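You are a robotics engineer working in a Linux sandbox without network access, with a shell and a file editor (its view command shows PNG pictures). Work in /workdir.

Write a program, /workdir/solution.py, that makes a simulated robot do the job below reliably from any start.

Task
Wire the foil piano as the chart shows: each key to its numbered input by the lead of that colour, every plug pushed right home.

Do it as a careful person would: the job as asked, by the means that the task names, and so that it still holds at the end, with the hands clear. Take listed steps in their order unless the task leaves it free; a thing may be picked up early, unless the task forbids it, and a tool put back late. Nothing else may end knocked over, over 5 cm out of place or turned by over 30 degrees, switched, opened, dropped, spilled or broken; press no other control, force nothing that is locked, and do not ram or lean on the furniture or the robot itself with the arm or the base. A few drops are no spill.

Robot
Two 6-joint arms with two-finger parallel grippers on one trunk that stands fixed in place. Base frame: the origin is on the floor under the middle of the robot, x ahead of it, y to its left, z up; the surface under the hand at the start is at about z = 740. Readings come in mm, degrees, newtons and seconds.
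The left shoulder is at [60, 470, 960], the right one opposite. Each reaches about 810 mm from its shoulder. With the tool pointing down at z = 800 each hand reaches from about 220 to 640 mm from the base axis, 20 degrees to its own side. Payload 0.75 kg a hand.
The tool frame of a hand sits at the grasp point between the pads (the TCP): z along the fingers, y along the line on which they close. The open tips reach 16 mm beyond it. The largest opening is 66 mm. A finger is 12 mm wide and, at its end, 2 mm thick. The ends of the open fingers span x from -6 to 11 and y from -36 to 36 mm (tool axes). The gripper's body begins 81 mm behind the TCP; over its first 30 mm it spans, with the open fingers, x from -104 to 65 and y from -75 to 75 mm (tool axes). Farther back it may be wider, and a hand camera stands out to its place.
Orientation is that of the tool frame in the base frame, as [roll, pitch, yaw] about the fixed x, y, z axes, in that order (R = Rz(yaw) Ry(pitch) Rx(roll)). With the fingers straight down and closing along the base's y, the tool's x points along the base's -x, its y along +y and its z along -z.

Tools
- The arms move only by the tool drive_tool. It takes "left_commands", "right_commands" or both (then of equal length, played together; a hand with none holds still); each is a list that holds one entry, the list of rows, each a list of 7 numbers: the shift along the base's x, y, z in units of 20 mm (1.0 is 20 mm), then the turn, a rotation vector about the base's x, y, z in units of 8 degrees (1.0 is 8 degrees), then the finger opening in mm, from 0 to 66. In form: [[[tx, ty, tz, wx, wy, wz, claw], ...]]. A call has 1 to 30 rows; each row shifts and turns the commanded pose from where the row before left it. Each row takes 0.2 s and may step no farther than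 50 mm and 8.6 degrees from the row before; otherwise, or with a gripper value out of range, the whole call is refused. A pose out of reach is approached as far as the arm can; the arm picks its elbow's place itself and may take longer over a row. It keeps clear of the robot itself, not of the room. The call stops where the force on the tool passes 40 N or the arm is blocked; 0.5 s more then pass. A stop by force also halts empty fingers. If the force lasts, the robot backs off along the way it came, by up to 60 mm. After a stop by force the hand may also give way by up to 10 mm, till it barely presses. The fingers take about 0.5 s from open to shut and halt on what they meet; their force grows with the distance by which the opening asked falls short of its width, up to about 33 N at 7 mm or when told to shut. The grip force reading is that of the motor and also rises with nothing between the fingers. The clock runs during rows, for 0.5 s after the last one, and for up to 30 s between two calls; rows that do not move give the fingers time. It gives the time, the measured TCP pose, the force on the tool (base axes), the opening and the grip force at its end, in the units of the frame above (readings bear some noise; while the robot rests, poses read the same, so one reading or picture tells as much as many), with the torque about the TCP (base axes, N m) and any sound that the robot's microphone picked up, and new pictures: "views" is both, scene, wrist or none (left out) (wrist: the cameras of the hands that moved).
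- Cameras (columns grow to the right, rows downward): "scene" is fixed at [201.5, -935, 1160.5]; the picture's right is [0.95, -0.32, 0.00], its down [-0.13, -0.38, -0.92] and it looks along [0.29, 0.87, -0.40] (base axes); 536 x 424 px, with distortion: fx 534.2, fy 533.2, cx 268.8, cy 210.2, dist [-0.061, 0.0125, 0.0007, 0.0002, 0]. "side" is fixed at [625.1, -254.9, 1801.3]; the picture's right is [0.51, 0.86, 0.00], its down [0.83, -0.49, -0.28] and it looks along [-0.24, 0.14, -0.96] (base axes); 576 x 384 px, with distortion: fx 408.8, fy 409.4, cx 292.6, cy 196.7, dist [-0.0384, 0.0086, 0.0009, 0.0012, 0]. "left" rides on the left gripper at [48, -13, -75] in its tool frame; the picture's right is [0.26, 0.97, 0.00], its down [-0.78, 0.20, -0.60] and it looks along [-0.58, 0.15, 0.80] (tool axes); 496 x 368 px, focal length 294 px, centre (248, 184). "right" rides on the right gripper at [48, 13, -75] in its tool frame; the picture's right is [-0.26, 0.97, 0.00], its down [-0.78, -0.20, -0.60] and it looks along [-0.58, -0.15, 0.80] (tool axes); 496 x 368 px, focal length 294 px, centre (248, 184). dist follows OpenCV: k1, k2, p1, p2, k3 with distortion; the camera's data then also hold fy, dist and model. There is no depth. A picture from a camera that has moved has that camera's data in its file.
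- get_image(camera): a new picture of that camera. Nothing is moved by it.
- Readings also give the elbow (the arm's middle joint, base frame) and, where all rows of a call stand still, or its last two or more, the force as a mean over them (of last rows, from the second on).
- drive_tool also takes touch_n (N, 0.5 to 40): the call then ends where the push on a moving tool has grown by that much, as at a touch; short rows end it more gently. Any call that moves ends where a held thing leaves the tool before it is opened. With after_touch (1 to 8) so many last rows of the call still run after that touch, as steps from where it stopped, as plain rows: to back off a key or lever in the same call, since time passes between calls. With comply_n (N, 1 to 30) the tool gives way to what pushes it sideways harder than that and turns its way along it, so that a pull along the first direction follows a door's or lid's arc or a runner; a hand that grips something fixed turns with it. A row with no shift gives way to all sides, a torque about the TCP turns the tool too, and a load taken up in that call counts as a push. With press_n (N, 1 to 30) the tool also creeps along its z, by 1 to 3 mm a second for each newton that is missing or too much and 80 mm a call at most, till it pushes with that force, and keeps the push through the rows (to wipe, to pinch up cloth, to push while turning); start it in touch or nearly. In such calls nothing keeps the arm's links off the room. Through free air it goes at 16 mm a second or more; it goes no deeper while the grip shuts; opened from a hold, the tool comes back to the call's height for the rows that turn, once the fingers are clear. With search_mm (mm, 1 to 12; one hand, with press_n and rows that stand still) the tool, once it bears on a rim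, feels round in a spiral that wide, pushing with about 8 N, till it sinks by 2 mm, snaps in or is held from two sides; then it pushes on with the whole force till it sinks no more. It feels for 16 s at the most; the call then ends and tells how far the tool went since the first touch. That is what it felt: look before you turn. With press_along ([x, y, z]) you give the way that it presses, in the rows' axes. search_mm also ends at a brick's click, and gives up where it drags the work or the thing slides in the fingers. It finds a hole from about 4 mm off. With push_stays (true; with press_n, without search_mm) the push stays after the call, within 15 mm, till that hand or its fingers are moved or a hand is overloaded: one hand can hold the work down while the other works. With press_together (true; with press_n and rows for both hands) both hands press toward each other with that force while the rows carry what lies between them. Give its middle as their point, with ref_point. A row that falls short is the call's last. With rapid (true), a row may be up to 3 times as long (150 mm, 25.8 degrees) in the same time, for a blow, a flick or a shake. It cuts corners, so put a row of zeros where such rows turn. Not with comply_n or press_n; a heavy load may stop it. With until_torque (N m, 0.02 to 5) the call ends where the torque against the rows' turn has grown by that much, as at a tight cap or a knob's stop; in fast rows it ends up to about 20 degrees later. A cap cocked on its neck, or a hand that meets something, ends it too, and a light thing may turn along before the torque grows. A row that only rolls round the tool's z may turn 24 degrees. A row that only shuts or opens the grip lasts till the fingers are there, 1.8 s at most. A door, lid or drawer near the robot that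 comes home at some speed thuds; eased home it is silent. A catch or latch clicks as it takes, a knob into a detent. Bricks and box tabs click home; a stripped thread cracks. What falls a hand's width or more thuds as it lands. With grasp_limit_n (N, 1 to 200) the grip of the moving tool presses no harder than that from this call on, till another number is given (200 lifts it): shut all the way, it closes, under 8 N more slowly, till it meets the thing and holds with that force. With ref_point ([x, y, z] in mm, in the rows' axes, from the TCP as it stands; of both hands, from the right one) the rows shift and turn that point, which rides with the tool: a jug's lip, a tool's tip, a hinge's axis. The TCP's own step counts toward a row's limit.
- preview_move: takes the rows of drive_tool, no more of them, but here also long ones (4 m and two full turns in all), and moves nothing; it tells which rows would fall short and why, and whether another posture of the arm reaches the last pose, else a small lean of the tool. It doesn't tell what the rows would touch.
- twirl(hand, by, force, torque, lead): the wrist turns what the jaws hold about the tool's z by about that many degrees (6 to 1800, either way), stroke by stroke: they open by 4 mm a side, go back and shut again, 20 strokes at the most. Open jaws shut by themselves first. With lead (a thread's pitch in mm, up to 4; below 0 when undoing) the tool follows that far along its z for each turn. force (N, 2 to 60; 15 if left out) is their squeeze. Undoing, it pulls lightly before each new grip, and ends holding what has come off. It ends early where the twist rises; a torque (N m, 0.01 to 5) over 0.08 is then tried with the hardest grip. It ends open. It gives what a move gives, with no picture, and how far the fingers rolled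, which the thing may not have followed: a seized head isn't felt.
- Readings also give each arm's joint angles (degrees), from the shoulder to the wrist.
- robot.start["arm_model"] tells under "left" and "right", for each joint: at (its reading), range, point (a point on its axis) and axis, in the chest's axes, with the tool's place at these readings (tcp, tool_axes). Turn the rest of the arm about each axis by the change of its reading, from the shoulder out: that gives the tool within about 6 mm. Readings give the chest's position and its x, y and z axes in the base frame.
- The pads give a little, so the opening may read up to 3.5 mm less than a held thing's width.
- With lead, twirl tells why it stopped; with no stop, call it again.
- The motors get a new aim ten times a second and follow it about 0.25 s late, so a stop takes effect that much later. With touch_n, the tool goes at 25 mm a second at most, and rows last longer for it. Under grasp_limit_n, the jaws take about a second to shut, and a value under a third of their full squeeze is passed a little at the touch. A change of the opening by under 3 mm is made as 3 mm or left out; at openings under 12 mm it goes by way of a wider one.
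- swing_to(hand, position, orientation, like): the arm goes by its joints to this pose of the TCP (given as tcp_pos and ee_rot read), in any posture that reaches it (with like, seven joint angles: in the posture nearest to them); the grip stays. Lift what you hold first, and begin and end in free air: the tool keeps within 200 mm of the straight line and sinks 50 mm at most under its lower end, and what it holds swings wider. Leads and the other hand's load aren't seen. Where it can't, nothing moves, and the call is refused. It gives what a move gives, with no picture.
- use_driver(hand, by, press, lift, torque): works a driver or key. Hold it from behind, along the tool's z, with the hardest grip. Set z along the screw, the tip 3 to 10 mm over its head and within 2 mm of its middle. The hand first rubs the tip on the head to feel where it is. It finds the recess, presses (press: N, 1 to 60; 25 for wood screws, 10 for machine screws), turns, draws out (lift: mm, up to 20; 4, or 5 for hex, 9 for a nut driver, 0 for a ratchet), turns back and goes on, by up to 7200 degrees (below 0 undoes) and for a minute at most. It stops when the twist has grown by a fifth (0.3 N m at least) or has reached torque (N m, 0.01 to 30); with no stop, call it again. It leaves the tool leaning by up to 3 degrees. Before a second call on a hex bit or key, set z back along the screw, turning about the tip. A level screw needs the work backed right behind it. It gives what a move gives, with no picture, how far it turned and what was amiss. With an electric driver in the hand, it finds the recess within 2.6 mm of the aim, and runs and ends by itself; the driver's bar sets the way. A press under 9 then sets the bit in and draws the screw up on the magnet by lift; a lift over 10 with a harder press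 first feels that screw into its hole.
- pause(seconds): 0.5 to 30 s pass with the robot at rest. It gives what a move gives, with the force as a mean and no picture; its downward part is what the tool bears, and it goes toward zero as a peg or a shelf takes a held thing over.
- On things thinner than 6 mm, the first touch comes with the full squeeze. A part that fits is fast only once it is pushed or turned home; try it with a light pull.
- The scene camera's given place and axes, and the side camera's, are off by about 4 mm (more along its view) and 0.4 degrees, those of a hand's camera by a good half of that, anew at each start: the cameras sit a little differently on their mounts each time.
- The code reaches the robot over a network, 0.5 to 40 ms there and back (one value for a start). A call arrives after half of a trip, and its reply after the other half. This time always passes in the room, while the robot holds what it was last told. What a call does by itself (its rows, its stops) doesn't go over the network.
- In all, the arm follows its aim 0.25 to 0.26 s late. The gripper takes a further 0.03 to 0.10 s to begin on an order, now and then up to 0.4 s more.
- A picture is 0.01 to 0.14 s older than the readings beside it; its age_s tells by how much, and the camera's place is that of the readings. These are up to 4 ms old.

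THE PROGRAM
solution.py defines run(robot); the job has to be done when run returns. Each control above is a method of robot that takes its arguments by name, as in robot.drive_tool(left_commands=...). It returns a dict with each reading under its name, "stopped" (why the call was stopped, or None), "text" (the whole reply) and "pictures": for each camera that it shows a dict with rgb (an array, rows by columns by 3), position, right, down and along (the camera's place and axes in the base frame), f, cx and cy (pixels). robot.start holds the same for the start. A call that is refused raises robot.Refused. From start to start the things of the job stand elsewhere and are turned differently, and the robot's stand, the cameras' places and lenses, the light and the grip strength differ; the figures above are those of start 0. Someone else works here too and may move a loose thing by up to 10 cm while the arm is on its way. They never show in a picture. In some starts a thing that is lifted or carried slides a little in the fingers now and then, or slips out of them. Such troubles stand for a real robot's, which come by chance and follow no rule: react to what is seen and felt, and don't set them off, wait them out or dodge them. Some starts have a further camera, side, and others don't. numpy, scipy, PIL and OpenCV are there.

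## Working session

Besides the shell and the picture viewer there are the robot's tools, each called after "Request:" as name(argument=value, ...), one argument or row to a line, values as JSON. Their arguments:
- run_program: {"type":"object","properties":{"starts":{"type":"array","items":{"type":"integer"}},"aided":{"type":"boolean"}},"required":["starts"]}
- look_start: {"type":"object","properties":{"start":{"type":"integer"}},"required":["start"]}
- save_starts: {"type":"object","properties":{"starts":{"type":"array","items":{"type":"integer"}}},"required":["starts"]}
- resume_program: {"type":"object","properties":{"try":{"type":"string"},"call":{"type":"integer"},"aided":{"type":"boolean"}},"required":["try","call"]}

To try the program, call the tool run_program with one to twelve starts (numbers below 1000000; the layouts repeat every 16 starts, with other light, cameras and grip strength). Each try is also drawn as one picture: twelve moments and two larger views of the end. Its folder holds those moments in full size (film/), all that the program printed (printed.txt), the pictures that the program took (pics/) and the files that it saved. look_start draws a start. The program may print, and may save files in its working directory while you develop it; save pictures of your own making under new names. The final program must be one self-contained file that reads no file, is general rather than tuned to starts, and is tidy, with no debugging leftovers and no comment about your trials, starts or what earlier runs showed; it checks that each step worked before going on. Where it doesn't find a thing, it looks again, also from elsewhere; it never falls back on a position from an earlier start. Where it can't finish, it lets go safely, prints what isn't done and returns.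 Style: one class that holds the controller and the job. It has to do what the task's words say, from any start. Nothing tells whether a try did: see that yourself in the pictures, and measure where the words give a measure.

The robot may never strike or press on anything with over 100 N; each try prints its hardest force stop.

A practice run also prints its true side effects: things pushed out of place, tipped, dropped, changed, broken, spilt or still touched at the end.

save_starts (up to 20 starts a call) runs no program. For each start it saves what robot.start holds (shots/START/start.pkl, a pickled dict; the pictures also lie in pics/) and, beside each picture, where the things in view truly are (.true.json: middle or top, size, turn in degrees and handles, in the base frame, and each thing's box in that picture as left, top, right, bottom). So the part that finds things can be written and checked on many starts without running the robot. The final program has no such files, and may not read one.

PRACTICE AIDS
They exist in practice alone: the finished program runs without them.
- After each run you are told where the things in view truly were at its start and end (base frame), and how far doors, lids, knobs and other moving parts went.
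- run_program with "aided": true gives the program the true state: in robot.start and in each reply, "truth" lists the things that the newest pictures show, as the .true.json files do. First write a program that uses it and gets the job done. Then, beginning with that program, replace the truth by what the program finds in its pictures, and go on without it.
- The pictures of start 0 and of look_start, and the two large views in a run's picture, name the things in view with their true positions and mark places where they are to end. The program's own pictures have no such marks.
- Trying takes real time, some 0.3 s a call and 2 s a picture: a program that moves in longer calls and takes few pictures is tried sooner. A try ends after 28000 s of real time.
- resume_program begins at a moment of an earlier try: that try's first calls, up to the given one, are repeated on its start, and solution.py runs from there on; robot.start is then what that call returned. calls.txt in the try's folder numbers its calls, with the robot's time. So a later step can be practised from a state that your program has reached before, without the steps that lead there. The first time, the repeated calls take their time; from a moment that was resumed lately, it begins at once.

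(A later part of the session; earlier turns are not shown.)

```bash
cd /workdir && cat mk.sh && wc -l src/*.py && cat src/p0_head.py src/p1_arm.py
```

```text
#!/bin/sh
cd /workdir; cat src/p[0-9]_*.py src/${1:-dev}.py > solution.py
   69 src/dev.py
   39 src/dev0.py
  136 src/p0_head.py
  172 src/p1_arm.py
  358 src/p2_see.py
  206 src/p3_plug.py
  242 src/p4_fetch.py
  363 src/p5_insert.py
   68 src/x_push.py
   20 src/x_stiff.py
 1673 total
"""Wires the foil piano as its chart shows.

The hands first photograph the socket rings from several sides, which tells both where the piano
stands and how each arm's readings are off. Every plug is then picked up from above, swivelled in
a light grip against the piano's front edge until its pin leads the fingers, and pushed home.

Lengths are in mm and angles in degrees. The piano's own frame has x from the keys to the inputs,
y to the left and z as in the room.
"""
import itertools
from types import SimpleNamespace

import cv2
import numpy as np
from scipy.optimize import least_squares
from scipy.spatial.transform import Rotation

SIDE = {"left": -1, "right": 1}
OTHER = {"left": "right", "right": "left"}
UP = np.array([0.0, 0.0, 1.0])

# The arm: link lengths, working ranges of the joints and the play that friction leaves them.
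UPPER_ARM, FOREARM, HAND = np.array([60.0, 0.0, 300.0]), 300.0, 199.7
FLANGE = np.array([[0.0, 0.0, 1.0], [0.0, 1.0, 0.0], [-1.0, 0.0, 0.0]])
JOINT_MIN = np.array([-100.0, -60.0, 30.0, -110.0, 12.0, -171.0])
JOINT_MAX = np.array([130.0, 66.0, 168.0, 110.0, 121.0, 171.0])
JOINT_PLAY = np.array([0.22, 0.7, 0.3, 0.25, 0.25, 0.25])
JOINT_STIFFNESS = np.array([120.0, 200.0, 225.0, 55.0, 68.0, 25.0])  # N m per radian
# Usual errors of a hand: six joint offsets, then the shift and the turn of its camera on the mount.
ERROR_SPREAD = np.array([0.8, 0.6, 0.6, 2.5, 2.0, 2.5, 2.0, 2.0, 3.5, 0.2, 0.2, 0.2])
GRIPPER_HULL = np.array([[x, s * y, z] for s in (-1, 1) for x, y, z in (
    (-104, 35, -96), (-104, 35, -140), (65, 35, -81), (25, 75, -81), (-25, 75, -81),
    (40, 40, -200), (-40, 40, -200))], float)
FINGER_OUTLINE = np.array([[20, 40, -25], [10, 1, 17], [-5, 0, 16], [-13, 0, -50]], float)

# The piano: five key sockets, then five inputs, each row from left to right.
TABLE_Z, BOARD_Z, BOARD_HALF = 740.0, 758.0, 140.0
SOCKETS = np.array([[x, y, z] for x, z in ((-11.0, 780.2), (80.0, 792.0))
                    for y in (100, 50, 0, -50, -100)])
SOCKET_NAMES = "CDEFG12345"
MARKS = np.r_[SOCKETS, SOCKETS - [24, 0, 0]]  # the sockets' rings, then their printed labels
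HOLE_RADIUS, RING_RADIUS = 2.4, 7.4

# The leads: hue and saturation, and a plug's measures from the middle of its body.
COLOURS = {"red": (1, 0.78), "yellow": (44, 0.87), "green": (135, 0.63), "blue": (222, 0.76),
           "purple": (272, 0.63)}
PLUG_RADIUS, BODY_HALF, PIN_TIP, CONE_END = 6.0, 13.5, 27.5, -23.5
PADS = np.array([3.0, 0.0, 9.5])
HIDDEN_WIDTH_ERROR = 0.9  # the pads cover a held plug's flanks, so it looks that much farther off

# The steps of a push: newtons, and how the plug is rocked forward and sideways meanwhile.
PUSHES = ((8, 0, 0), (13, 0, 0), (16, 0, 0), (17, 3, 0), (17, -3, 0), (17, 0, 2.5), (17, 0, -2.5),
          (18, 6, 0), (18, -6, 0), (20, 0, 0), (20, 3, 3), (20, 3, -3), (20, -3, -3), (20, -3, 3))
LAST_PUSHES = ((15, 0, 0), (19, 0, 0), (19, 2, 0), (19, -2, 0), (19, 0, 2), (19, 0, -2), (21, 0, 0))

# Points on a plug's edges: how far along it, at what radius, how far across, which way the end
# face they lie on looks (0 on a flank), 1 if they show only on a face in sight, 1 if they are
# edges of colour rather than of brightness, and their weight.
EDGES = np.array([(along, radius, side * across, *kind) for side in (-1, 1)
                  for alongs, radius, acrosses, *kind in (
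    (np.linspace(-11.5, 11.5, 9), 6.0, [6.0], 0, 0, 1, 1.0),
    ([-18.0], 3.3, [3.3], 0, 0, 1, 1.0),
    ([-21.0], 2.9, [2.9], 0, 0, 1, 1.0),
    ([20.0, 22.0, 24.0], 1.8, [1.8], 0, 0, 0, 0.5),
    ([PIN_TIP], 1.0, [0.1, 0.5], 1, 0, 0, 1.0),
    ([BODY_HALF], 6.0, [2.4, 3.0, 3.6, 4.2, 4.8], 1, 0, 1, 1.0),
    ([BODY_HALF], 6.0, [0.8, 2.2, 3.6], 1, 1, 0, 0.7),
    ([-BODY_HALF], 6.0, [4.5, 4.9, 5.3], -1, 0, 1, 1.0),
    ([-BODY_HALF], 6.0, [0.8, 2.2, 3.4, 4.4], -1, 1, 0, 0.7),
    ([-BODY_HALF], 3.8, [0.8, 2.2], -1, 1, 0, 0.5),
    ([CONE_END], 2.6, [0.5, 1.5], -1, 1, 0, 0.7)) for along in alongs for across in acrosses])


def turn(axis, degrees):
    """Rotation matrix about axis 0, 1 or 2; an array of angles gives a stack of them."""
    angle = np.radians(degrees)
    i, j = (axis + 1) % 3, (axis + 2) % 3
    matrix = np.zeros(np.shape(angle) + (3, 3))
    matrix[..., axis, axis] = 1
    matrix[..., i, i] = matrix[..., j, j] = np.cos(angle)
    matrix[..., j, i] = np.sin(angle)
    matrix[..., i, j] = -matrix[..., j, i]
    return matrix


def facing(yaw, tilt):
    """Tool axes with the camera behind the fingers, which point down and by tilt along yaw."""
    return turn(2, yaw) @ turn(1, 180 - tilt)


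def norm(vectors):
    return np.linalg.norm(vectors, axis=-1)


def unit(vectors):
    return vectors / norm(vectors)[..., None]


def bearing(vector):
    return np.degrees(np.arctan2(vector[1], vector[0]))


def wrap(degrees):
    return (degrees + 180) % 360 - 180


class PianoWirer:
    """Controller and job."""

    def __init__(self, robot):
        self.robot = robot
        self.reading = dict(robot.start)
        chest = np.round(robot.start["chest position"])
        self.shoulder = {hand: chest + robot.start["arm_model"][hand]["point"][1] for hand in SIDE}
        self.grip = {hand: 66.0 for hand in SIDE}
        self.play = {hand: np.zeros(6) for hand in SIDE}
        self.mount = {}
        for hand in SIDE:
            place, axes = self.read_pose(hand)
            eye, eye_axes = self.given_camera(robot.start["pictures"][hand])
            self.mount[hand] = axes.T @ (eye - place), axes.T @ eye_axes
        self.error = {hand: np.zeros(12) for hand in SIDE}
        self.white = {hand: np.ones(3, np.float32) for hand in SIDE}
        self.board = None  # x, y and yaw of the piano
        self.former_boards = []
        self.sightings = []  # (view, number of the piano's stand, mark, pixel)
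        self.labels = {}
        self.lying = {}  # colour: a loose plug as it was last seen
        self.caught = {}  # colour: where the cord runs under the piano
        self.filled = {}  # socket: colour of the plug in it
        self.home = set()  # sockets whose plugs were seen to be right home
        self.tried = []  # places where the present plug was missed or put down
        self.lean = 90.0  # expected angle between the held plug and the fingers
        self.heard = set()
        self.force = self.friction = np.zeros(3)

    # ---------------------------------------------------------------- kinematics

    def forward(self, hand, joints):
        """Place and axes of the TCP; joints may be a stack."""
        side, q = SIDE[hand], np.moveaxis(joints, -1, 0)
        waist = turn(2, side * q[0])
        fore = waist @ turn(1, q[1] + q[2] - 90)
        wrist = self.shoulder[hand] + waist @ turn(1, q[1]) @ UPPER_ARM + FOREARM * fore[..., 0]
        axes = fore @ turn(0, side * q[3]) @ turn(1, q[4]) @ turn(0, side * q[5]) @ FLANGE
        return wrist + HAND * axes[..., 2], axes

    def inverse(self, hand, place, axes):
        """Joint angles for a pose; beyond its reach the arm comes out stretched."""
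        side, upper = SIDE[hand], norm(UPPER_ARM)
        wrist = place - HAND * axes[:, 2] - self.shoulder[hand]
        far = min(norm(wrist), upper + FOREARM - 0.1)
        rise = np.degrees(np.arcsin(wrist[2] / norm(wrist)))
        above, below = np.degrees(np.arccos(np.clip(
            [(far ** 2 + a * a - b * b) / (2 * a * far)
             for a, b in ((upper, FOREARM), (FOREARM, upper))], -1, 1)))
        shoulder = bearing(UPPER_ARM[::2]) - rise - above
        elbow = 90 - shoulder - rise + below
        m = (turn(2, bearing(wrist)) @ turn(1, below - rise)).T @ axes @ FLANGE.T
        return np.array([side * bearing(wrist), shoulder, elbow,
                         side * bearing([-m[2, 0], m[1, 0]]),
                         bearing([m[0, 0], norm(m[1:, 0])]),
                         side * bearing([m[0, 2], m[0, 1]])])

    def read_pose(self, hand):
        angles = self.reading[hand + "_ee_rot"]
        return (np.array(self.reading[hand + "_tcp_pos"], float),
                Rotation.from_euler("xyz", angles, degrees=True).as_matrix())

    def joints(self, hand):
        """Where the joints truly are."""
        return self.inverse(hand, *self.read_pose(hand)) + self.error[hand][:6]

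    def pose(self, hand):
        return self.forward(hand, self.joints(hand))

    def to_room(self, points, board=None):
        x, y, yaw = self.board if board is None else board
        return np.asarray(points, float) @ turn(2, yaw).T + [x, y, 0]

    def to_board(self, points):
        x, y, yaw = self.board
        return (np.asarray(points, float) - [x, y, 0]) @ turn(2, yaw)

    def strain(self, hand, place, axes):
        """How awkward a pose is; infinite if it is out of reach or the gripper has no room."""
        q = self.inverse(hand, place, axes) - self.error[hand][:6]
        if (q < JOINT_MIN).any() or (q > JOINT_MAX).any():
            return np.inf
        hull = place + GRIPPER_HULL @ axes.T
        floor = np.full(len(hull), TABLE_Z + 25)
        if self.board is not None:
            x, y, z = self.to_board(hull).T
            floor[np.maximum(abs(x), abs(y)) < BOARD_HALF + 15] = BOARD_Z + 20
            floor[(x > -55) & (abs(y) < BOARD_HALF)] = 802
            floor[(x > -30) & (abs(y) < BOARD_HALF)] = 835
            floor[x > BOARD_HALF + 28 + 0.25 * (z - TABLE_Z)] = np.inf
        if (hull[:, 2] < floor).any():
            return np.inf
        return (max(0, 50 - q[2]) / 10) ** 2 + (max(0, 30 - q[4]) / 8) ** 2 + (q[3] / 70) ** 4

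    def easiest(self, hand, options):
        """The cheapest workable one of the (cost, place, axes) options as a pose, or None."""
        best, lowest = None, np.inf
        for cost, place, axes in sorted(options, key=lambda option: option[0]):
            if cost >= lowest:
                break
            cost += self.strain(hand, place, axes)
            if cost < lowest:
                best, lowest = (place, axes), cost
        return best

    # ---------------------------------------------------------------- motion

    def send(self, hand, rows, **how):
        """Plays rows of shift and turn with the present grip; returns why they were stopped."""
        for first in range(0, len(rows), 30):
            part = [[*map(float, row), self.grip[hand]] for row in rows[first:first + 30]]
            reply = self.robot.drive_tool(**{hand + "_commands": [part]}, **how)
            self.reading.update(reply)
            self.heard |= {sound for sound in ("snap", "pop") if sound in reply["text"]}
            self.force = np.array(reply.get(hand + "_mean force") or reply[hand + "_wrist_force"])
            if reply["stopped"]:
                self.play[hand] = np.zeros(6)
                return reply["stopped"]
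        return None

    def set_grip(self, hand, opening, **how):
        self.grip[hand] = float(opening)
        self.send(hand, np.zeros((3, 6)), **how)

    def follow(self, hand, poses, step=30.0, **how):
        """Moves straight from pose to pose, taking up the joints' play wherever they reverse."""
        q, play, offset = self.joints(hand), self.play[hand], self.error[hand][:6]
        q[5] += 360 * round((self.reading[hand + "_joint angles"][6] - q[5]) / 360)
        aims = [q - offset + JOINT_PLAY * play]
        for end, end_axes in poses:
            start, axes = self.forward(hand, q)
            roll, last = q[5], self.inverse(hand, end, end_axes)
            last[5] = wrap(last[5] - offset[5]) + offset[5]
            count = int(np.ceil(max(norm(end - start) / step, abs(last - q).sum() / 9, 1)))
            for share in np.arange(1, count + 1) / count:
                along = unit(axes[:, 2] + share * (end_axes[:, 2] - axes[:, 2]))
                goal = self.inverse(hand, start + share * (end - start),
                                    np.stack([along, along, along], 1))
                goal[5] = roll + share * (last[5] - roll)
                play = np.clip(play + (goal - q) / 0.06, -1, 1)
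                q = goal
                aims.append(q - offset + JOINT_PLAY * play)
        self.play[hand] = play
        return self.send(hand, self.rows_through(hand, np.array(aims), "touch_n" not in how), **how)

    def rows_through(self, hand, joints, rest=True):
        """Rows that lead from one set of joint angles to the next, then give the arm time."""
        places, axes = self.forward(hand, joints)
        turns = Rotation.from_matrix(axes[1:] @ axes[:-1].transpose(0, 2, 1)).as_rotvec(True)
        rows = []
        for shift, spin in zip(np.diff(places, axis=0), turns):
            parts = int(max(norm(shift) / 48, norm(spin) / 8.4)) + 1
            rows += [np.r_[shift / 20, spin / 8] / parts] * parts
        return rows + [np.zeros(6)] * 3 * rest

    def bear(self, hand, tip, axes, force):
        """Turns the tool to axes about a point of it and makes that point meet this force.

        The soft joints are each sent ahead by what the lacking force will bend them.
        """
        q = self.joints(hand)
        places, turned = self.forward(hand, q + np.eye(7, 6, -1) * 0.01)
        tips = places + turned @ tip
        levers = (tips[1:] - tips[0]) / np.radians(10)
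        ahead = wrap(self.inverse(hand, tips[0] - axes @ tip, axes) - q)
        ahead -= np.degrees(levers @ ((force - self.force) * [0.8, 0.8, 1]) / JOINT_STIFFNESS)
        self.play[hand] = np.zeros(6)
        self.send(hand, self.rows_through(hand, np.linspace(q, q + ahead, 4)))

    def settle(self, hand, place, axes, within=1.0):
        """Corrects the pose until the TCP is that near; returns whether it got there."""
        for _ in range(5):
            now, now_axes = self.pose(hand)
            askew = np.degrees(Rotation.from_matrix(now_axes.T @ axes).magnitude())
            if norm(place - now) <= within and askew <= 1.5 * within:
                return True
            if self.follow(hand, [(place, axes if askew > within else now_axes)]):
                return False
        return norm(place - self.pose(hand)[0]) <= 3 * within

    def travel(self, hand, place, axes, height=None, within=None):
        """Goes to a pose by way of a height that clears whatever stands in between."""
        now, now_axes = self.pose(hand)
        if height is None:
            line = self.to_board(np.linspace(now, place, 12)) if self.board is not None else None
            crossing = line is None or ((line[:, 0] > -90) & (abs(line[:, 1]) < 175)).any()
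            height = 880 if crossing else 820
        poses = [(point + UP * (height - point[2]), turned)
                 for point, turned in ((now, now_axes), (place, axes)) if point[2] < height]
        if place[2] < height:
            stopped = self.follow(hand, poses) or self.follow(hand, [(place, axes)], 15)
        else:
            stopped = self.follow(hand, poses + [(place, axes)])
        return not stopped and (within is None or self.settle(hand, place, axes, within))

    def park(self, hand):
        place = self.shoulder[hand] + [215, 0, 40]
        if norm(self.pose(hand)[0] - place) > 40:
            self.grip[hand] = 66.0
            self.travel(hand, place, facing(0, 0))
```

```bash
cd /workdir && cat src/p4_fetch.py
```

```text
    # ---------------------------------------------------------------- fetching a plug

    def look_down(self, point, distance, yaw=None, tilt=-12):
        """A picture of a place on the table by the nearer hand that can take one."""
        for hand in sorted(SIDE, key=lambda hand: norm(point - self.shoulder[hand])):
            view = self.look(hand, point, distance, yaw=yaw, tilt=tilt, lead=17)
            if view:
                return view
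        return None

    def survey(self):
        """Notes where the leads lie on either side of the piano, and which run under its edge."""
        for y, x in ((240, -110), (240, 20), (400, 20), (400, -100),
                     (-240, -110), (-240, 20), (-360, 20), (-360, -100)):
            view = self.look_down(self.to_room([x, y, TABLE_Z]), 280)
            edge = self.to_room([[along, np.sign(y) * (BOARD_HALF + 6), TABLE_Z + 3]
                                 for along in np.arange(-BOARD_HALF, BOARD_HALF, 2)])
            for colour in COLOURS if view else ():
                cord = self.sample(self.likeness(view, colour), self.project(view, edge)) > 0.6
                if cord.any():
                    self.caught[colour] = edge[cord].mean(0)
                for plug in self.plugs_in(view, colour):
                    known = self.lying.get(colour)
                    if known is None or plug.quality > known.quality:
                        self.lying[colour] = plug

    def anchor(self, colour):
        """Where the first plug of a lead is plugged in, or None."""
        return next((self.to_room(SOCKETS[socket]) for socket, owner in self.filled.items()
                     if owner == colour), None)

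    def loose_plugs(self, colour):
        """Yields picture by picture the loose plugs of a colour, from where one was last seen."""
        spots = [self.to_room([x, y, TABLE_Z]) for x in (-130, -10, 100)
                 for y in (0, 190, -190, 350, -350, 510, -510)]
        last = self.lying[colour].middle if colour in self.lying else spots[0]
        spots.sort(key=lambda spot: norm(spot - last))
        anchor, rounds = self.anchor(colour), ((260, None), (200, 50), (200, -50))
        if anchor is not None:
            spots, rounds = [spot for spot in spots if norm(spot - anchor) < 280], rounds[:1]
        for distance, yaw in rounds:
            for spot in [last] + spots:
                view = self.look_down(spot, distance, yaw=yaw)
                yield self.plugs_in(view, colour) if view else []

    def grasp_pose(self, hand, middle, pin):
        """The pose that takes a lying plug across, with its pin on the camera's side."""
        options = []
        for askew, tilt in itertools.product((0, -5, 5, -10, 10), (0, -8, 8, 16, 24)):
            axes = facing(bearing(-pin) + askew, tilt)
            options.append(((askew / 3) ** 2 + (tilt / 4) ** 2,
                            middle - 3.5 * pin - axes @ PADS, axes))
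        return self.easiest(hand, options)

    def examine(self, hand, colour, plug):
        """Brings the fingers over a plug and measures it from there; None if it isn't there."""
        self.park(OTHER[hand])
        self.grip[hand] = 66.0
        for _ in range(3):
            pose = self.grasp_pose(hand, plug.middle, plug.pin)
            if pose is None:
                return plug
            place = pose[0] + UP * max(45, self.top_near(pose[0]) + 30 - pose[0][2])
            self.travel(hand, place, pose[1], None if norm(place - self.pose(hand)[0]) > 60 else 0)
            seen = self.plugs_in(self.snap(hand), colour)
            if not seen:
                return None
            before, plug = plug, min(seen, key=lambda other: norm(other.middle - plug.middle))
            if norm(plug.middle - before.middle) < 12 and plug.pin @ before.pin > 0.95:
                break
        self.lying[colour] = plug
        return plug

    def lower(self, hand, place, axes, force):
        """Goes down gently to a pose; returns how far above it a touch has ended the way."""
        for _ in range(4):
            before = self.pose(hand)[0]
            self.follow(hand, [(place, axes)], 4, touch_n=force)
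            now = self.pose(hand)[0]
            if norm(now - before) < 2.5 or now[2] - place[2] < 4:
                break
        return now[2] - place[2]

    def pick(self, hand, plug):
        """Takes a plug from above and lifts it, stepping aside where a finger lands on something."""
        place, axes = self.grasp_pose(hand, plug.middle, plug.pin)
        raised = plug.middle[2] - self.ground(plug.middle) - PLUG_RADIUS
        sink = raised + 1.5 if raised < 5 else 1.5
        outward = axes[:, 1] * np.sign(axes[:2, 1] @ (place[:2] - self.board[:2]))
        self.lean = bearing((plug.pin @ axes)[::-2])
        self.grip[hand] = 23.0
        for aside in (0, 4, -4, 9):
            above = place + min(aside, 4) * outward + 17 * UP
            short = self.lower(hand, above + 5 * UP, axes, 8)
            if short < 6:
                self.settle(hand, above, axes, 1.0)
                short = self.lower(hand, place + aside * outward - sink * UP, axes, 5)
                self.say('   lowered by', short, 'raised', raised, 'aside', aside)
                if short < 6 + max(sink, 1.5):
                    self.set_grip(hand, 0, grasp_limit_n=200)
                    break
            else: self.say('   blocked', short, aside)
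            self.follow(hand, [(self.pose(hand)[0] + 12 * UP, axes)])
        if not self.holding(hand):
            self.say('   missed', self.grip[hand], self.reading[hand + '_opening'])
            self.tried.append(plug.middle)
            self.set_grip(hand, 23)
        self.follow(hand, [(self.pose(hand)[0] + 50 * UP, axes)], 10)

    def holding(self, hand):
        return self.grip[hand] == 0 and 8 < self.reading[hand + "_opening"] < 13

    def held_plug(self, hand, colour):
        """The plug in the fingers, in the tool's frame; lean is its angle to their direction."""
        if not self.holding(hand):
            return None
        view = self.snap(hand)
        shot = self.shot(view, self.eye_on_tool(hand), colour,
                         np.ones(view.rgb.shape[:2], np.float32))
        ray = unit(PADS - shot.eye[0])
        upward = unit(np.cross([0, 1, 0], ray))
        frame = np.array([upward, np.cross(ray, upward), ray])

        def shape(x):
            """Unknowns: shift up and across the picture and into it, roll and pitch of the pin."""
            pin = turn(2, x[..., 3]) @ turn(1, x[..., 4]) @ UP @ frame
            return PADS + x[..., :3] @ frame, pin

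        def scores(guesses, weights=1.0):
            middle, pin = shape(guesses)
            pixels, normals, weight = self.edges(shot, middle, pin)
            fall = self.contrast(shot, pixels, normals, np.zeros(1))[0][..., 0]
            off_pads = norm(np.cross(middle - PADS, pin))
            return (((np.tanh(fall / 0.25) - 0.2) * weight * weights).sum(1)
                    - (pin[:, 1] / 0.06) ** 2 - 2 * np.log1p((off_pads / 2) ** 2))

        def best_of(guesses, weights=1.0):
            parts = np.array_split(guesses, len(guesses) // 300 + 1)
            return guesses[np.argmax(np.concatenate([scores(part, weights) for part in parts]))]

        def grid(centre, *steps):
            return centre + np.array(list(itertools.product(
                *(np.arange(-count, count + 1) * step for count, step in steps))))

        flanks = best_of(grid([0, 0, 0, 0, 90], (1, 5), (8, 0.3), (0, 0), (14, 0.8), (2, 24)),
                         EDGES[:, 3] == 0)
        plugs = []
        for pitch in range(20, 160, 14):
            guesses = grid([-3, flanks[1], 0, flanks[3], pitch],
                           (30, 0.5), (0, 0), (1, 3), (0, 0), (1, 5))
            guesses[:, 1] += (guesses[:, 0] - flanks[0]) * np.tan(np.radians(flanks[3]))
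            guess = best_of(grid(best_of(guesses), (1, 0.25), (1, 0.2), (2, 1), (1, 0.6), (1, 2)))
            x, quality = self.fit_plug(shot, shape, guess, np.array([1, 1, 1, 2, 5]), (1.6, 1.2))
            middle, pin = shape(x - [0, 0, HIDDEN_WIDTH_ERROR, 0, 0])
            lean = bearing(pin[::-2])
            score = scores(x[None])[0] - np.log1p(((lean - self.lean) / 15) ** 2)
            plugs.append(SimpleNamespace(middle=middle, pin=pin, tip=middle + PIN_TIP * pin,
                                         lean=lean, quality=quality, score=score, view=view))
        plug = max(plugs, key=lambda plug: plug.score)
        if plug.quality < 0.55:
            return None
        self.lean = plug.lean
        return plug

    def draw_out(self, hand, point):
        """Draws the held lead up and away from where its cord is caught under the board."""
        inward = self.board[2] - 90 * np.sign(self.to_board(point)[1])
        pose = self.easiest(hand, [
            ((askew / 20) ** 2 + (slant / 45 - 1) ** 2 * 9 + (tilt / 15 + 2) ** 2,
             point + 250 * turn(2, inward + askew) @ turn(1, -slant) @ UP, facing(inward + askew, tilt))
            for askew in range(-60, 61, 15) for slant in (45, 30, 15) for tilt in (-30, -15, 0)])
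        if pose:
            place, axes = pose
            self.follow(hand, [(point + 0.65 * (place - point), axes)])
            self.follow(hand, [(place, axes)], 10)

    def hoist(self, hand, point, yaw=None, anchor=None):
        """Holds the plug so high over a point that its cord hangs free or is nearly taut."""
        yaw = bearing(-self.pose(hand)[1][:, 0]) if yaw is None else yaw
        options = []
        for more, tilt, height in itertools.product(range(-180, 180, 30), (0, 15, -15, 30),
                                                    range(380, 220, -30)):
            place = np.r_[point[:2], TABLE_Z + height] - turn(2, yaw + more) @ [35, 0, 0]
            if anchor is None or norm(place - anchor) < 300:
                options.append(((more / 90) ** 2 + abs(tilt) / 30 + (380 - height) / 15,
                                place, facing(yaw + more, tilt)))
        pose = self.easiest(hand, options)
        self.say('   hoist', None if pose is None else self.to_board(pose[0]))
        if pose:
            self.travel(hand, *pose, 920)

    def lay_out(self, hand, colour):
        """Leaves the held lead's other plug beside the piano, where the cord won't fling it."""
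        y = self.to_board(self.pose(hand)[0])[1]
        side = np.sign(y) if abs(y) > BOARD_HALF else -SIDE[hand]
        spot = self.to_room([-65, side * (BOARD_HALF + 75), TABLE_Z])
        self.hoist(hand, spot)
        self.lying[colour] = SimpleNamespace(middle=spot, pin=UP)

    def resting_pose(self, hand, taker, colour):
        """The pose that lays the held plug flat and in line with its cord, in reach of taker."""
        anchor, now = self.anchor(colour), self.pose(hand)[0]
        source = self.lying[colour].middle if anchor is None else anchor
        others = self.tried + [plug.middle - back * plug.pin for other, plug in self.lying.items()
                               if other not in self.filled.values() for back in (0, 60, 120)]
        spots = [(x, side * y) for x in range(-125, 0, 30) for y in (180, 205, 230) for side in (-1, 1)]
        spots += itertools.product((-110, -85), range(-100, 101, 25))
        flat, options = np.clip(self.lean - 90, -28, 16), []
        for x, y in spots:
            middle = self.to_room([x, y, 0])
            middle[2] = self.ground(middle) + PLUG_RADIUS
            cost = (norm(middle - now) / 150 + 3 * (abs(y) < BOARD_HALF)
                    + max(0, norm(middle - source) - 240) / 5
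                    + sum(max(0, 60 - norm(middle - other)) for other in others) / 20)
            beyond = 20 * unit(middle + HAND * UP - self.shoulder[taker])
            for askew, tilt in itertools.product(range(-60, 61, 20), {flat, flat / 2}):
                yaw = bearing(source - middle) + askew
                axes = facing(yaw, tilt)
                taking = 2 * self.strain(taker, middle + beyond - facing(yaw, 0) @ PADS, facing(yaw, 0))
                options.append((cost + taking + (askew / 40) ** 2 + abs(tilt - flat) / 5,
                                middle + abs(tilt) / 8 * UP - axes @ PADS, axes))
        return self.easiest(hand, options)

    def let_go(self, hand):
        """Opens the fingers and draws them back."""
        self.set_grip(hand, 24, grasp_limit_n=200)
        place, axes = self.pose(hand)
        self.follow(hand, [(place - 50 * axes[:, 2] + 6 * UP, axes)], 12)

    def lay_down(self, hand, taker, colour):
        """Puts the held plug down for taker to pick up, or else where it is."""
        place, axes = (self.resting_pose(hand, taker, colour) or self.resting_pose(hand, hand, colour)
                       or (self.pose(hand)[0] * [1, 1, 0] + TABLE_Z * UP, facing(0, 0)))
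        self.say('lay down', hand, self.to_board(place), 'yaw', wrap(bearing(axes[:, 0]) - self.board[2]), 'lean', self.lean)
        self.travel(hand, np.r_[place[:2], 830], axes, 860)
        self.lower(hand, place + 14 * UP, axes, 4)
        self.set_grip(hand, 0, grasp_limit_n=4)
        self.lower(hand, place, axes, 4)
        self.let_go(hand)
        self.lying[colour] = SimpleNamespace(middle=place, pin=axes[:, 0])
        self.tried.append(place)
```

```bash
cd /workdir && cat src/p5_insert.py src/dev.py
```

```text
    # ---------------------------------------------------------------- swivel

    def swivel_pose(self, spot, length, slant, tilt, gap=0.0):
        """The pose that has the pin's tip at the piano's front edge, slant off the vertical."""
        y, askew = spot
        yaw = self.board[2] + 180 + askew
        pads = self.to_room([-BOARD_HALF - gap, y, TABLE_Z + 9]) + length * (
            turn(2, yaw) @ turn(1, slant) @ UP)
        axes = facing(yaw, tilt)
        return pads - axes @ PADS, axes

    def swivel_spot(self, hand, socket):
        """The handiest (place along the front edge, yaw against it), or None if there is none."""
        def cost(spot):
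            return abs(spot[0] - SOCKETS[socket, 1]) / 100 + (spot[1] / 10) ** 2 + sum(
                self.strain(hand, *self.swivel_pose(spot, 29, slant, tilt))
                for slant, tilt in ((52, 38), (-8, 30)))
        spot = min(itertools.product(range(-120, 121, 20), range(-40, 41, 10)), key=cost)
        return spot if cost(spot) < np.inf else None

    def swivel(self, hand, held, spot, lean, margin):
        """Pushes the pin against the front edge in a light grip until the plug has that lean."""
        length = (held.tip - PADS) @ held.pin
        widest = max(min(held.lean + 20, 92), min(held.lean, 102))
        start, end = np.array([widest - 38, 38, 3]), np.array([lean - 30, 30, 2])
        place, axes = self.swivel_pose(spot, length, *start[:2], margin)
        away = turn(2, self.board[2]) @ [-1, 0, 0]
        if not self.travel(hand, place + 28 * UP, axes):
            return
        self.settle(hand, place + 18 * UP, axes, 1.5)
        short = self.lower(hand, place, axes, 5)
        if short < 6:
            self.set_grip(hand, 0, grasp_limit_n=3)
            self.follow(hand, [self.swivel_pose(spot, length, *stage)
                               for stage in np.linspace(start, end, 7)], 2.5)
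            self.say('   limit 3 aim', lean, 'swivel end', self.to_board(self.pose(hand)[0]) - self.to_board(self.swivel_pose(spot, length, *end)[0]), spot)
            self.set_grip(hand, 0, grasp_limit_n=200)
            self.lean = lean
        else: self.say('   swivel blocked', short)
        place, axes = self.pose(hand)
        self.follow(hand, [(place + 6 * away + 4 * UP, axes), (place + 8 * away + 50 * UP, axes)])

    # ---------------------------------------------------------------- pushing home

    def plug_pose(self, socket, tip, pin, yaw, above=0.0):
        """The pose that holds a plug upright with its tip that far above a socket."""
        lean, skew = bearing(pin[[2, 0]]), np.degrees(np.arcsin(pin[1]))
        axes = turn(2, yaw) @ turn(1, 180) @ turn(0, skew) @ turn(1, -lean)
        return self.to_room(SOCKETS[socket]) + above * UP - axes @ tip, axes

    def plug_yaw(self, hand, socket, tip, pin):
        """The handiest yaw for pushing the plug in, or None if the hand doesn't reach."""
        def cost(yaw):
            return (wrap(yaw - self.board[2]) / 60) ** 2 + sum(
                self.strain(hand, *self.plug_pose(socket, tip, pin, yaw, above))
                for above in (-14, 45))
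        yaw = min(range(-180, 180, 10), key=cost)
        return yaw if cost(yaw) < np.inf else None

    def lean_for(self, hand, socket):
        """A lean of the plug with which this hand can serve a socket, or None."""
        if self.swivel_spot(hand, socket) is None:
            return None
        for lean in (30, 34, 38):
            pins = turn(1, lean + np.array([-6, 3])) @ UP
            if all(self.plug_yaw(hand, socket, PADS + 30 * pin, pin) is not None for pin in pins):
                return lean
        return None

    def fit_to_push(self, hand, held, socket):
        """Whether a plug sits in the fingers so that they can push it in."""
        if held is None:
            return False
        room = BODY_HALF - max((FINGER_OUTLINE[1:3] - held.middle) @ held.pin)
        return (10 < held.lean < 47 and -3 < room < 12
                and self.plug_yaw(hand, socket, held.tip, held.pin) is not None)

    def offset(self, hand, held, socket):
        """The way from the pin's tip to the mouth of a socket; its z is how deep the pin is in."""
        place, axes = self.pose(hand)
        return self.to_room(SOCKETS[socket]) - place - axes @ held.tip

    def engaged(self, hand, held, socket):
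        """Whether a plug is held upright with its pin in the socket."""
        if held is None:
            return False
        off = self.offset(hand, held, socket)
        self.say('   engaged?', off, held.lean, held.quality)
        return norm(off[:2]) < 7 and 3.5 < off[2] < 18 and (self.pose(hand)[1] @ held.pin)[2] < -0.96

    def enter(self, hand, held, socket, yaw, ahead):
        """Lowers the pin into the socket as far as it goes freely, feeling for the hole if need be."""
        place, axes = self.plug_pose(socket, held.tip, held.pin, yaw)
        aim = ahead * turn(2, yaw)[:, 0]
        for _ in range(3):
            self.follow(hand, [(place + aim + 11 * UP, axes)])
            self.settle(hand, place + aim + 7 * UP, axes, 0.7)
            self.follow(hand, [(place + aim + 3 * UP, axes)], 3)
            self.friction = self.force
            self.lower(hand, place + aim - 14 * UP, axes, 4)
            self.state('lowered', hand, held, socket, axes)
            off = self.offset(hand, held, socket) + aim
            if off[2] > 1.5 or norm(off[:2]) < 2:
                break
        if off[2] < 5:
            self.send(hand, np.zeros((10, 6)), press_n=5, search_mm=5, press_along=[0, 0, -1])
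            self.play[hand] = np.zeros(6)
            self.state('searched', hand, held, socket, axes)

    def push(self, hand, held, socket, yaw, pushes):
        """Presses and rocks the plug until it snaps, slips in the fingers or keels over."""
        upright = self.plug_pose(socket, held.tip, held.pin, yaw)[1]
        start, heard = self.offset(hand, held, socket), set(self.heard)
        for force, forward, sideways in pushes:
            rock = turn(2, yaw) @ turn(1, forward) @ turn(0, sideways) @ turn(2, -yaw)
            self.bear(hand, held.tip, rock @ upright, self.friction + force * UP)
            self.state('push%d,%d,%d' % (force, forward, sideways), hand, held, socket, upright)
            off = self.offset(hand, held, socket)
            if self.heard != heard or off[2] > 17.5 or norm((off - start)[:2]) > 5.5:
                break

    def seat(self, hand, colour, held, socket, yaw):
        """Pushes an engaged plug home and lets go; takes a new hold while it is seen to stand out."""
        for attempt in range(3):
            if "snap" not in self.heard:
                self.push(hand, held, socket, yaw, PUSHES)
            if "snap" in self.heard:
                self.push(hand, held, socket, yaw, LAST_PUSHES if attempt else LAST_PUSHES[:2])
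            for _ in range(2):
                self.bear(hand, held.tip, self.pose(hand)[1], 0.2 * self.force)
            if (self.holding(hand) and "snap" not in self.heard and socket not in self.filled
                    and not self.engaged(hand, self.held_plug(hand, colour), socket)):
                return
            self.let_go(hand)
            self.filled[socket] = colour
            view = self.snap(hand)
            self.track(view)
            gap = self.review(view, socket, 0.4)
            self.seated(colour, socket, gap)
            if socket in self.home or socket not in self.filled or attempt == 2:
                return
            if gap is None and "snap" in self.heard:
                return
            held = self.regrip(hand, colour, socket, yaw, np.clip(gap or 5, 0, 9))
            if held is None:
                return

    def regrip(self, hand, colour, socket, yaw, gap):
        """Takes hold of a plug that stands out of its socket by gap; None if that fails."""
        self.lean = 30
        pin = turn(1, self.lean) @ UP
        place, axes = self.plug_pose(socket, PADS + 30 * pin, pin, yaw, gap + BODY_HALF - PIN_TIP)
        self.grip[hand] = 22.0
        if norm(self.pose(hand)[0] - place) > 70:
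            self.park(OTHER[hand])
            self.travel(hand, place - 50 * axes[:, 2], axes, 890)
        self.settle(hand, place - 30 * axes[:, 2], axes, 1.5)
        self.follow(hand, [(place, axes)], 8)
        self.settle(hand, place, axes, 1.0)
        self.set_grip(hand, 0)
        held = self.held_plug(hand, colour)
        self.probe('regripped', hand, colour, held, socket)
        if self.engaged(hand, held, socket):
            return held
        self.let_go(hand)
        return None

    def take_seated(self, socket):
        """Takes hold of the plug in a socket; returns the hand, the plug and the yaw, or None."""
        pin = turn(1, 30) @ UP
        for hand in sorted(SIDE, key=lambda hand: (self.lean_for(hand, socket) is None,
                                                   SIDE[hand] * self.to_room(SOCKETS[socket])[1])):
            yaw = self.plug_yaw(hand, socket, PADS + 30 * pin, pin)
            held = yaw is not None and self.regrip(hand, self.filled[socket], socket, yaw, 1)
            if held:
                self.friction = np.zeros(3)
                return hand, held, yaw
        return None

    def insert(self, hand, colour, held, socket, ahead):
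        """Carries the plug over a socket and pushes it home; returns whether the piano was found."""
        yaw = self.plug_yaw(hand, socket, held.tip, held.pin)
        for back, above in ((60, 75), (120, 130)):
            place, axes = self.plug_pose(socket, held.tip, held.pin, yaw, above)
            self.travel(hand, place - back * turn(2, yaw)[:, 0], axes, 875)
            if self.locate(self.snap(hand)):
                break
            self.say('   no rings')
        else:
            return False
        if self.travel(hand, *self.plug_pose(socket, held.tip, held.pin, yaw, 18), 0):
            held = self.held_plug(hand, colour)
            self.probe('hover', hand, colour, held, socket)
            if self.fit_to_push(hand, held, socket):
                self.track(held.view)
                self.heard.clear()
                self.enter(hand, held, socket, yaw, ahead)
                self.probe('at', hand, colour, held, socket)
                if "snap" in self.heard or self.engaged(hand, self.held_plug(hand, colour), socket):
                    self.seat(hand, colour, held, socket, yaw)
        if self.grip[hand] == 0:
            place, axes = self.pose(hand)
            self.follow(hand, [(place + 35 * UP, axes)], 5)
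        return True

    def unplug(self, socket):
        """Pulls a lead's first plug out again and lifts the lead clear; returns the hand or None."""
        taken = self.take_seated(socket)
        if taken is None:
            return None
        hand, held, _ = taken
        for force in (6, 10, 13, 16, 19):
            self.bear(hand, held.tip, self.pose(hand)[1], -force * UP)
            self.state('pull%d' % force, hand, held, socket, self.pose(hand)[1])
            if self.offset(hand, held, socket)[2] < 6 and self.holding(hand):
                del self.filled[socket]
                self.home.discard(socket)
                self.hoist(hand, self.to_room(SOCKETS[socket]))
                return hand
        self.let_go(hand)
        return None

    # ---------------------------------------------------------------- the job

    def fetch(self, colour, socket):
        """Tries to pick up a plug of a colour, by preference with a hand that can serve the socket.

        Returns the hand, or None if no plug is found within reach.
        """
        unable = {hand: self.lean_for(hand, socket) is None for hand in SIDE}

        def drawback(choice):
            plug, hand = choice
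            return (2 * unable[hand] + sum(norm(plug.middle - place) < 15 for place in self.tried)
                    + 4 * (1 - plug.quality) + norm(plug.middle - self.shoulder[hand]) / 1000)

        for plugs in self.loose_plugs(colour):
            for plug, hand in sorted(itertools.product(plugs, SIDE), key=drawback):
                if self.grasp_pose(hand, plug.middle, plug.pin):
                    plug = self.examine(hand, colour, plug)
                    if plug and self.grasp_pose(hand, plug.middle, plug.pin):
                        self.probe('examined', hand, colour, plug, None)
                        self.pick(hand, plug)
                        return hand
        return None

    def serve(self, hand, colour, socket):
        """Swivels the held plug as far as needed and plugs it in."""
        spot, lean = self.swivel_spot(hand, socket), self.lean_for(hand, socket)
        if self.anchor(colour) is not None:
            self.hoist(hand, self.to_room([-110, spot[0], 0]), self.board[2] + 180 + spot[1],
                       self.anchor(colour))
        margins, aims = [24, 16, 9], [-1.5, 1.5, 0]
        while aims and self.holding(hand):
            held = self.held_plug(hand, colour)
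            if held is None:
                place, axes = self.pose(hand)
                self.follow(hand, [(place + 15 * UP, turn(2, 15 * SIDE[hand]) @ axes)])
                held = self.held_plug(hand, colour)
            self.probe('picked' if len(margins) + len(aims) == 6 else 'swivelled' if len(aims) == 3 else 'again', hand, colour, held, socket)
            if self.fit_to_push(hand, held, socket):
                if not self.insert(hand, colour, held, socket, aims.pop()):
                    return
            elif held and margins and lean + 5 < held.lean < 115:
                self.swivel(hand, held, spot, lean, margins.pop())
            else:
                return

    def connect(self, colour, socket, hand=None):
        """Gets a plug of a colour into a socket, beginning with one that hand may hold already."""
        fresh, misses, self.tried = self.anchor(colour) is None, 0, []
        for _ in range(7):
            hand = hand if hand and self.holding(hand) else self.fetch(colour, socket)
            if hand is None:
                break
            if not self.holding(hand):
                misses += 1
                if misses == 3 and self.anchor(colour) is not None:
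                    break
                continue
            if colour in self.caught:
                self.draw_out(hand, self.caught.pop(colour))
                self.say('   drawn out')
            if fresh:
                self.lay_out(hand, colour)
                fresh = False
            if self.lean_for(hand, socket) is None and self.holding(hand):
                self.lay_down(hand, OTHER[hand], colour)
                continue
            if self.holding(hand):
                self.serve(hand, colour, socket)
            if socket in self.filled:
                break
            if self.holding(hand):
                self.lay_down(hand, hand, colour)
            self.check_piano(hand)

    def wire(self, colour, key, socket):
        """Plugs in both ends of a lead, and starts anew if the second plug can't be had."""
        holder = None
        for last in (False, True):
            if key not in self.filled:
                self.say('---', colour, SOCKET_NAMES[key])
                self.connect(colour, key, holder)
            if key in self.filled and socket not in self.filled:
                self.say('---', colour, SOCKET_NAMES[socket])
                self.connect(colour, socket)
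            if key not in self.filled or socket in self.filled or last:
                return
            holder = self.unplug(key)

    def inspect(self):
        """Looks at all plugs anew, and pushes those again that aren't seen to be home."""
        self.home.clear()
        self.check_piano("right")
        for x, y, yaw in ((30, -60, 0), (30, 60, 0), (10, 0, 0), (10, -60, 60), (10, 60, -60),
                          (60, -60, -30), (60, 60, 30), (0, -90, -40), (0, 90, 40)):
            doubtful = sorted(set(self.filled) - self.home)
            view = doubtful and self.look_down(self.to_room([x, y, 800]), 210, yaw=yaw, tilt=25)
            if view and self.track(view):
                gaps = [self.review(view, socket, 1.5) for socket in doubtful]
                self.say('gaps', [(SOCKET_NAMES[k], g if g is None else round(float(g), 1)) for k, g in zip(doubtful, gaps)])
        for socket in sorted(set(self.filled) - self.home):
            self.say('--- again', SOCKET_NAMES[socket])
            taken = self.take_seated(socket)
            if taken:
                self.heard.clear()
                self.seat(taken[0], self.filled[socket], taken[1], socket, taken[2])

    def work(self):
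        """Does the job; returns what is left undone."""
        if not self.get_bearings():
            return ["all leads, for the piano wasn't found"]
        wiring = self.read_chart()
        self.say('chart', wiring)
        if wiring is None:
            return ["all leads, for the chart couldn't be read"]
        self.survey()
        order = sorted(wiring, key=lambda colour: abs(self.to_board(self.lying[colour].middle)[1])
                       if colour in self.lying else np.inf)
        self.mark()
        for _ in range(3):
            for colour in order:
                self.wire(colour, *wiring[colour])
            self.inspect()
            if len(self.home) == len(SOCKETS):
                break
        return [f"{colour} plug in socket {SOCKET_NAMES[socket]}" for colour in order
                for socket in wiring[colour] if socket not in self.home]

    def run(self):
        try:
            undone = self.work()
        except self.robot.Refused as refusal:
            undone = [f"the rest of the wiring, for a move was refused ({refusal})"]
        for hand in SIDE:
            if self.grip[hand] == 0:
                place, axes = self.pose(hand)
                self.lower(hand, np.r_[place[:2], TABLE_Z + 10], axes, 5)
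                self.let_go(hand)
            self.park(hand)
        print("Not done: " + "; ".join(undone) if undone else "All ten plugs are home.")


import pickle, time, traceback
np.set_printoptions(precision=1, suppress=True, linewidth=200)
CAP=2100
class Stop(Exception): pass
class Dev(PianoWirer):
    def __init__(s, robot):
        super().__init__(robot); s.log=[]; s.truth=robot.start.get('truth'); s.calls=0; s.lines=[]; s.piano=None; s.raw=[]
        class W:
            Refused=robot.Refused
            def __getattr__(w,k): return getattr(robot,k)
            def get_image(w,**kw):
                r=robot.get_image(**kw); s.calls+=1; s.truth=r.get('truth')
                for t in s.truth or []:
                    if 'piano' in t['name']: s.piano=t
                return r
            def drive_tool(w,**kw):
                if s.reading['clock']>CAP: raise Stop()
                r=robot.drive_tool(**kw); s.calls+=1
                h_='left' if 'left_commands' in kw else 'right'
                s.raw.append((s.calls,h_,kw,{k[len(h_)+1:]:v for k,v in r.items() if k.startswith(h_+'_')},r['stopped'],getattr(s,'tag',None)))
                h=[l for l in r['text'].split('\n') if 'heard' in l or 'went since' in l]
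                if (r['stopped'] and 'touch_n' not in kw) or h: s.say('   drive',str(r['stopped'])[:110],h)
                return r
        s.robot=W()
    def say(s,*a):
        s.lines.append('%d/%d t%d '%(s.calls,len(s.log)-1,s.reading['clock'])+' '.join('%.1f'%x if isinstance(x,float) else str(x) for x in a))
    def snap(s,hand):
        v=super().snap(hand); v.truth=s.truth; v.n=len(s.log); v.call=s.calls; v.filled=dict(s.filled); v.grip=s.grip[hand]; v.board=None if s.board is None else np.array(s.board); s.log.append(v); return v
    def mark(s): s.say('mark', s.board, s.error)
    def true_plug(s,colour,near):
        if not (s.truth and s.piano): return None
        c=np.r_[s.piano['centre'][:2],0]; B=turn(2,s.piano['yaw']+90)
        T=[((np.array(t['centre'])-c)@B,t) for t in s.truth if t['name']==colour+' plug']
        return min(T,key=lambda a:norm(a[0]-near)) if T else None
    def seated(s,colour,socket,gap):
        t=s.true_plug(colour,SOCKETS[socket])
        s.say('SEATED',colour,SOCKET_NAMES[socket],*((t[0]-SOCKETS[socket],'tilt',t[1]['tilt'],'piano',s.piano['centre'][:2],s.piano['yaw']+90) if t else ()),'mine',s.board,'gap',gap)
    def state(s,tag,hand,held,socket,want):
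        place,axes=s.pose(hand); Y=turn(2,bearing(-want[:,0]))
        s.say('     ',tag,'tip',(place+axes@held.tip-s.to_room(SOCKETS[socket]))@Y,'rot',Rotation.from_matrix(axes@want.T).as_rotvec(True)@Y,'F',np.array(s.reading[hand+'_wrist_force'])@Y,'op',s.reading[hand+'_opening'])
    def probe(s,tag,hand,colour,plug,socket):
        if plug is None: return s.say(tag,hand,'NONE',s.reading[hand+'_opening'])
        place,axes=s.pose(hand)
        if hasattr(plug,'lean'):
            m,p=place+axes@plug.middle,axes@plug.pin; txt='lean %.1f mid %s op %.1f'%(plug.lean,plug.middle,s.reading[hand+'_opening'])
            if tag=='hover': txt+=' yaw %.0f'%wrap(bearing(-axes[:,0])-s.board[2])
        else: m,p=plug.middle,plug.pin; txt='at %s yaw %.0f slope %.0f'%(s.to_board(m),wrap(bearing(p)-s.board[2]),np.degrees(np.arcsin(p[2])))
        me=s.to_board(m+2*p); t=s.true_plug(colour,me)
        if t:
            txt+=' | err %s tilt %.0f true %s'%(me-t[0],np.degrees(np.arccos(-p[2])),t[1]['tilt'])
            if tag in('at','stuck'): txt='true-sock %s'%(t[0]-SOCKETS[socket])+txt[txt.index(' |'):]
        if tag=='picked' and s.piano: txt+=' piano %s %s'%(s.piano['centre'][:2],s.piano['yaw']+90)
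        s.say(tag,hand[0],'q %.2f'%plug.quality,txt)
    def peek(s,hand,colour,held,socket):
        if s.robot.start.get('truth'): s.snap(hand); s.probe('at',hand,colour,held,socket)
    def save(s):
        st={k:getattr(s,k) for k in ('error','board','mount','shoulder','filled','white','former_boards','labels')}
        L=[dict(vars(v)) for v in s.log]
        for v in L: v['rgb']=v['gray']=None
        pickle.dump((st,L),open('log.pkl','wb')); pickle.dump(s.raw,open('raw.pkl','wb')); open('trace.txt','w').write('\n'.join(s.lines)+'\n')
def run(robot):
    s=globals().get('Exp',Dev)(robot); t0=time.process_time()
    try: s.run()
    except Stop: pass
    except Exception: s.say(traceback.format_exc()); print('EXC')
    finally:
        print('filled',len(s.filled),'heard',s.heard,'calls',s.calls,'pics',len(s.log),'cpu %.0f'%(time.process_time()-t0),'clock',s.reading['clock']); s.save()
```

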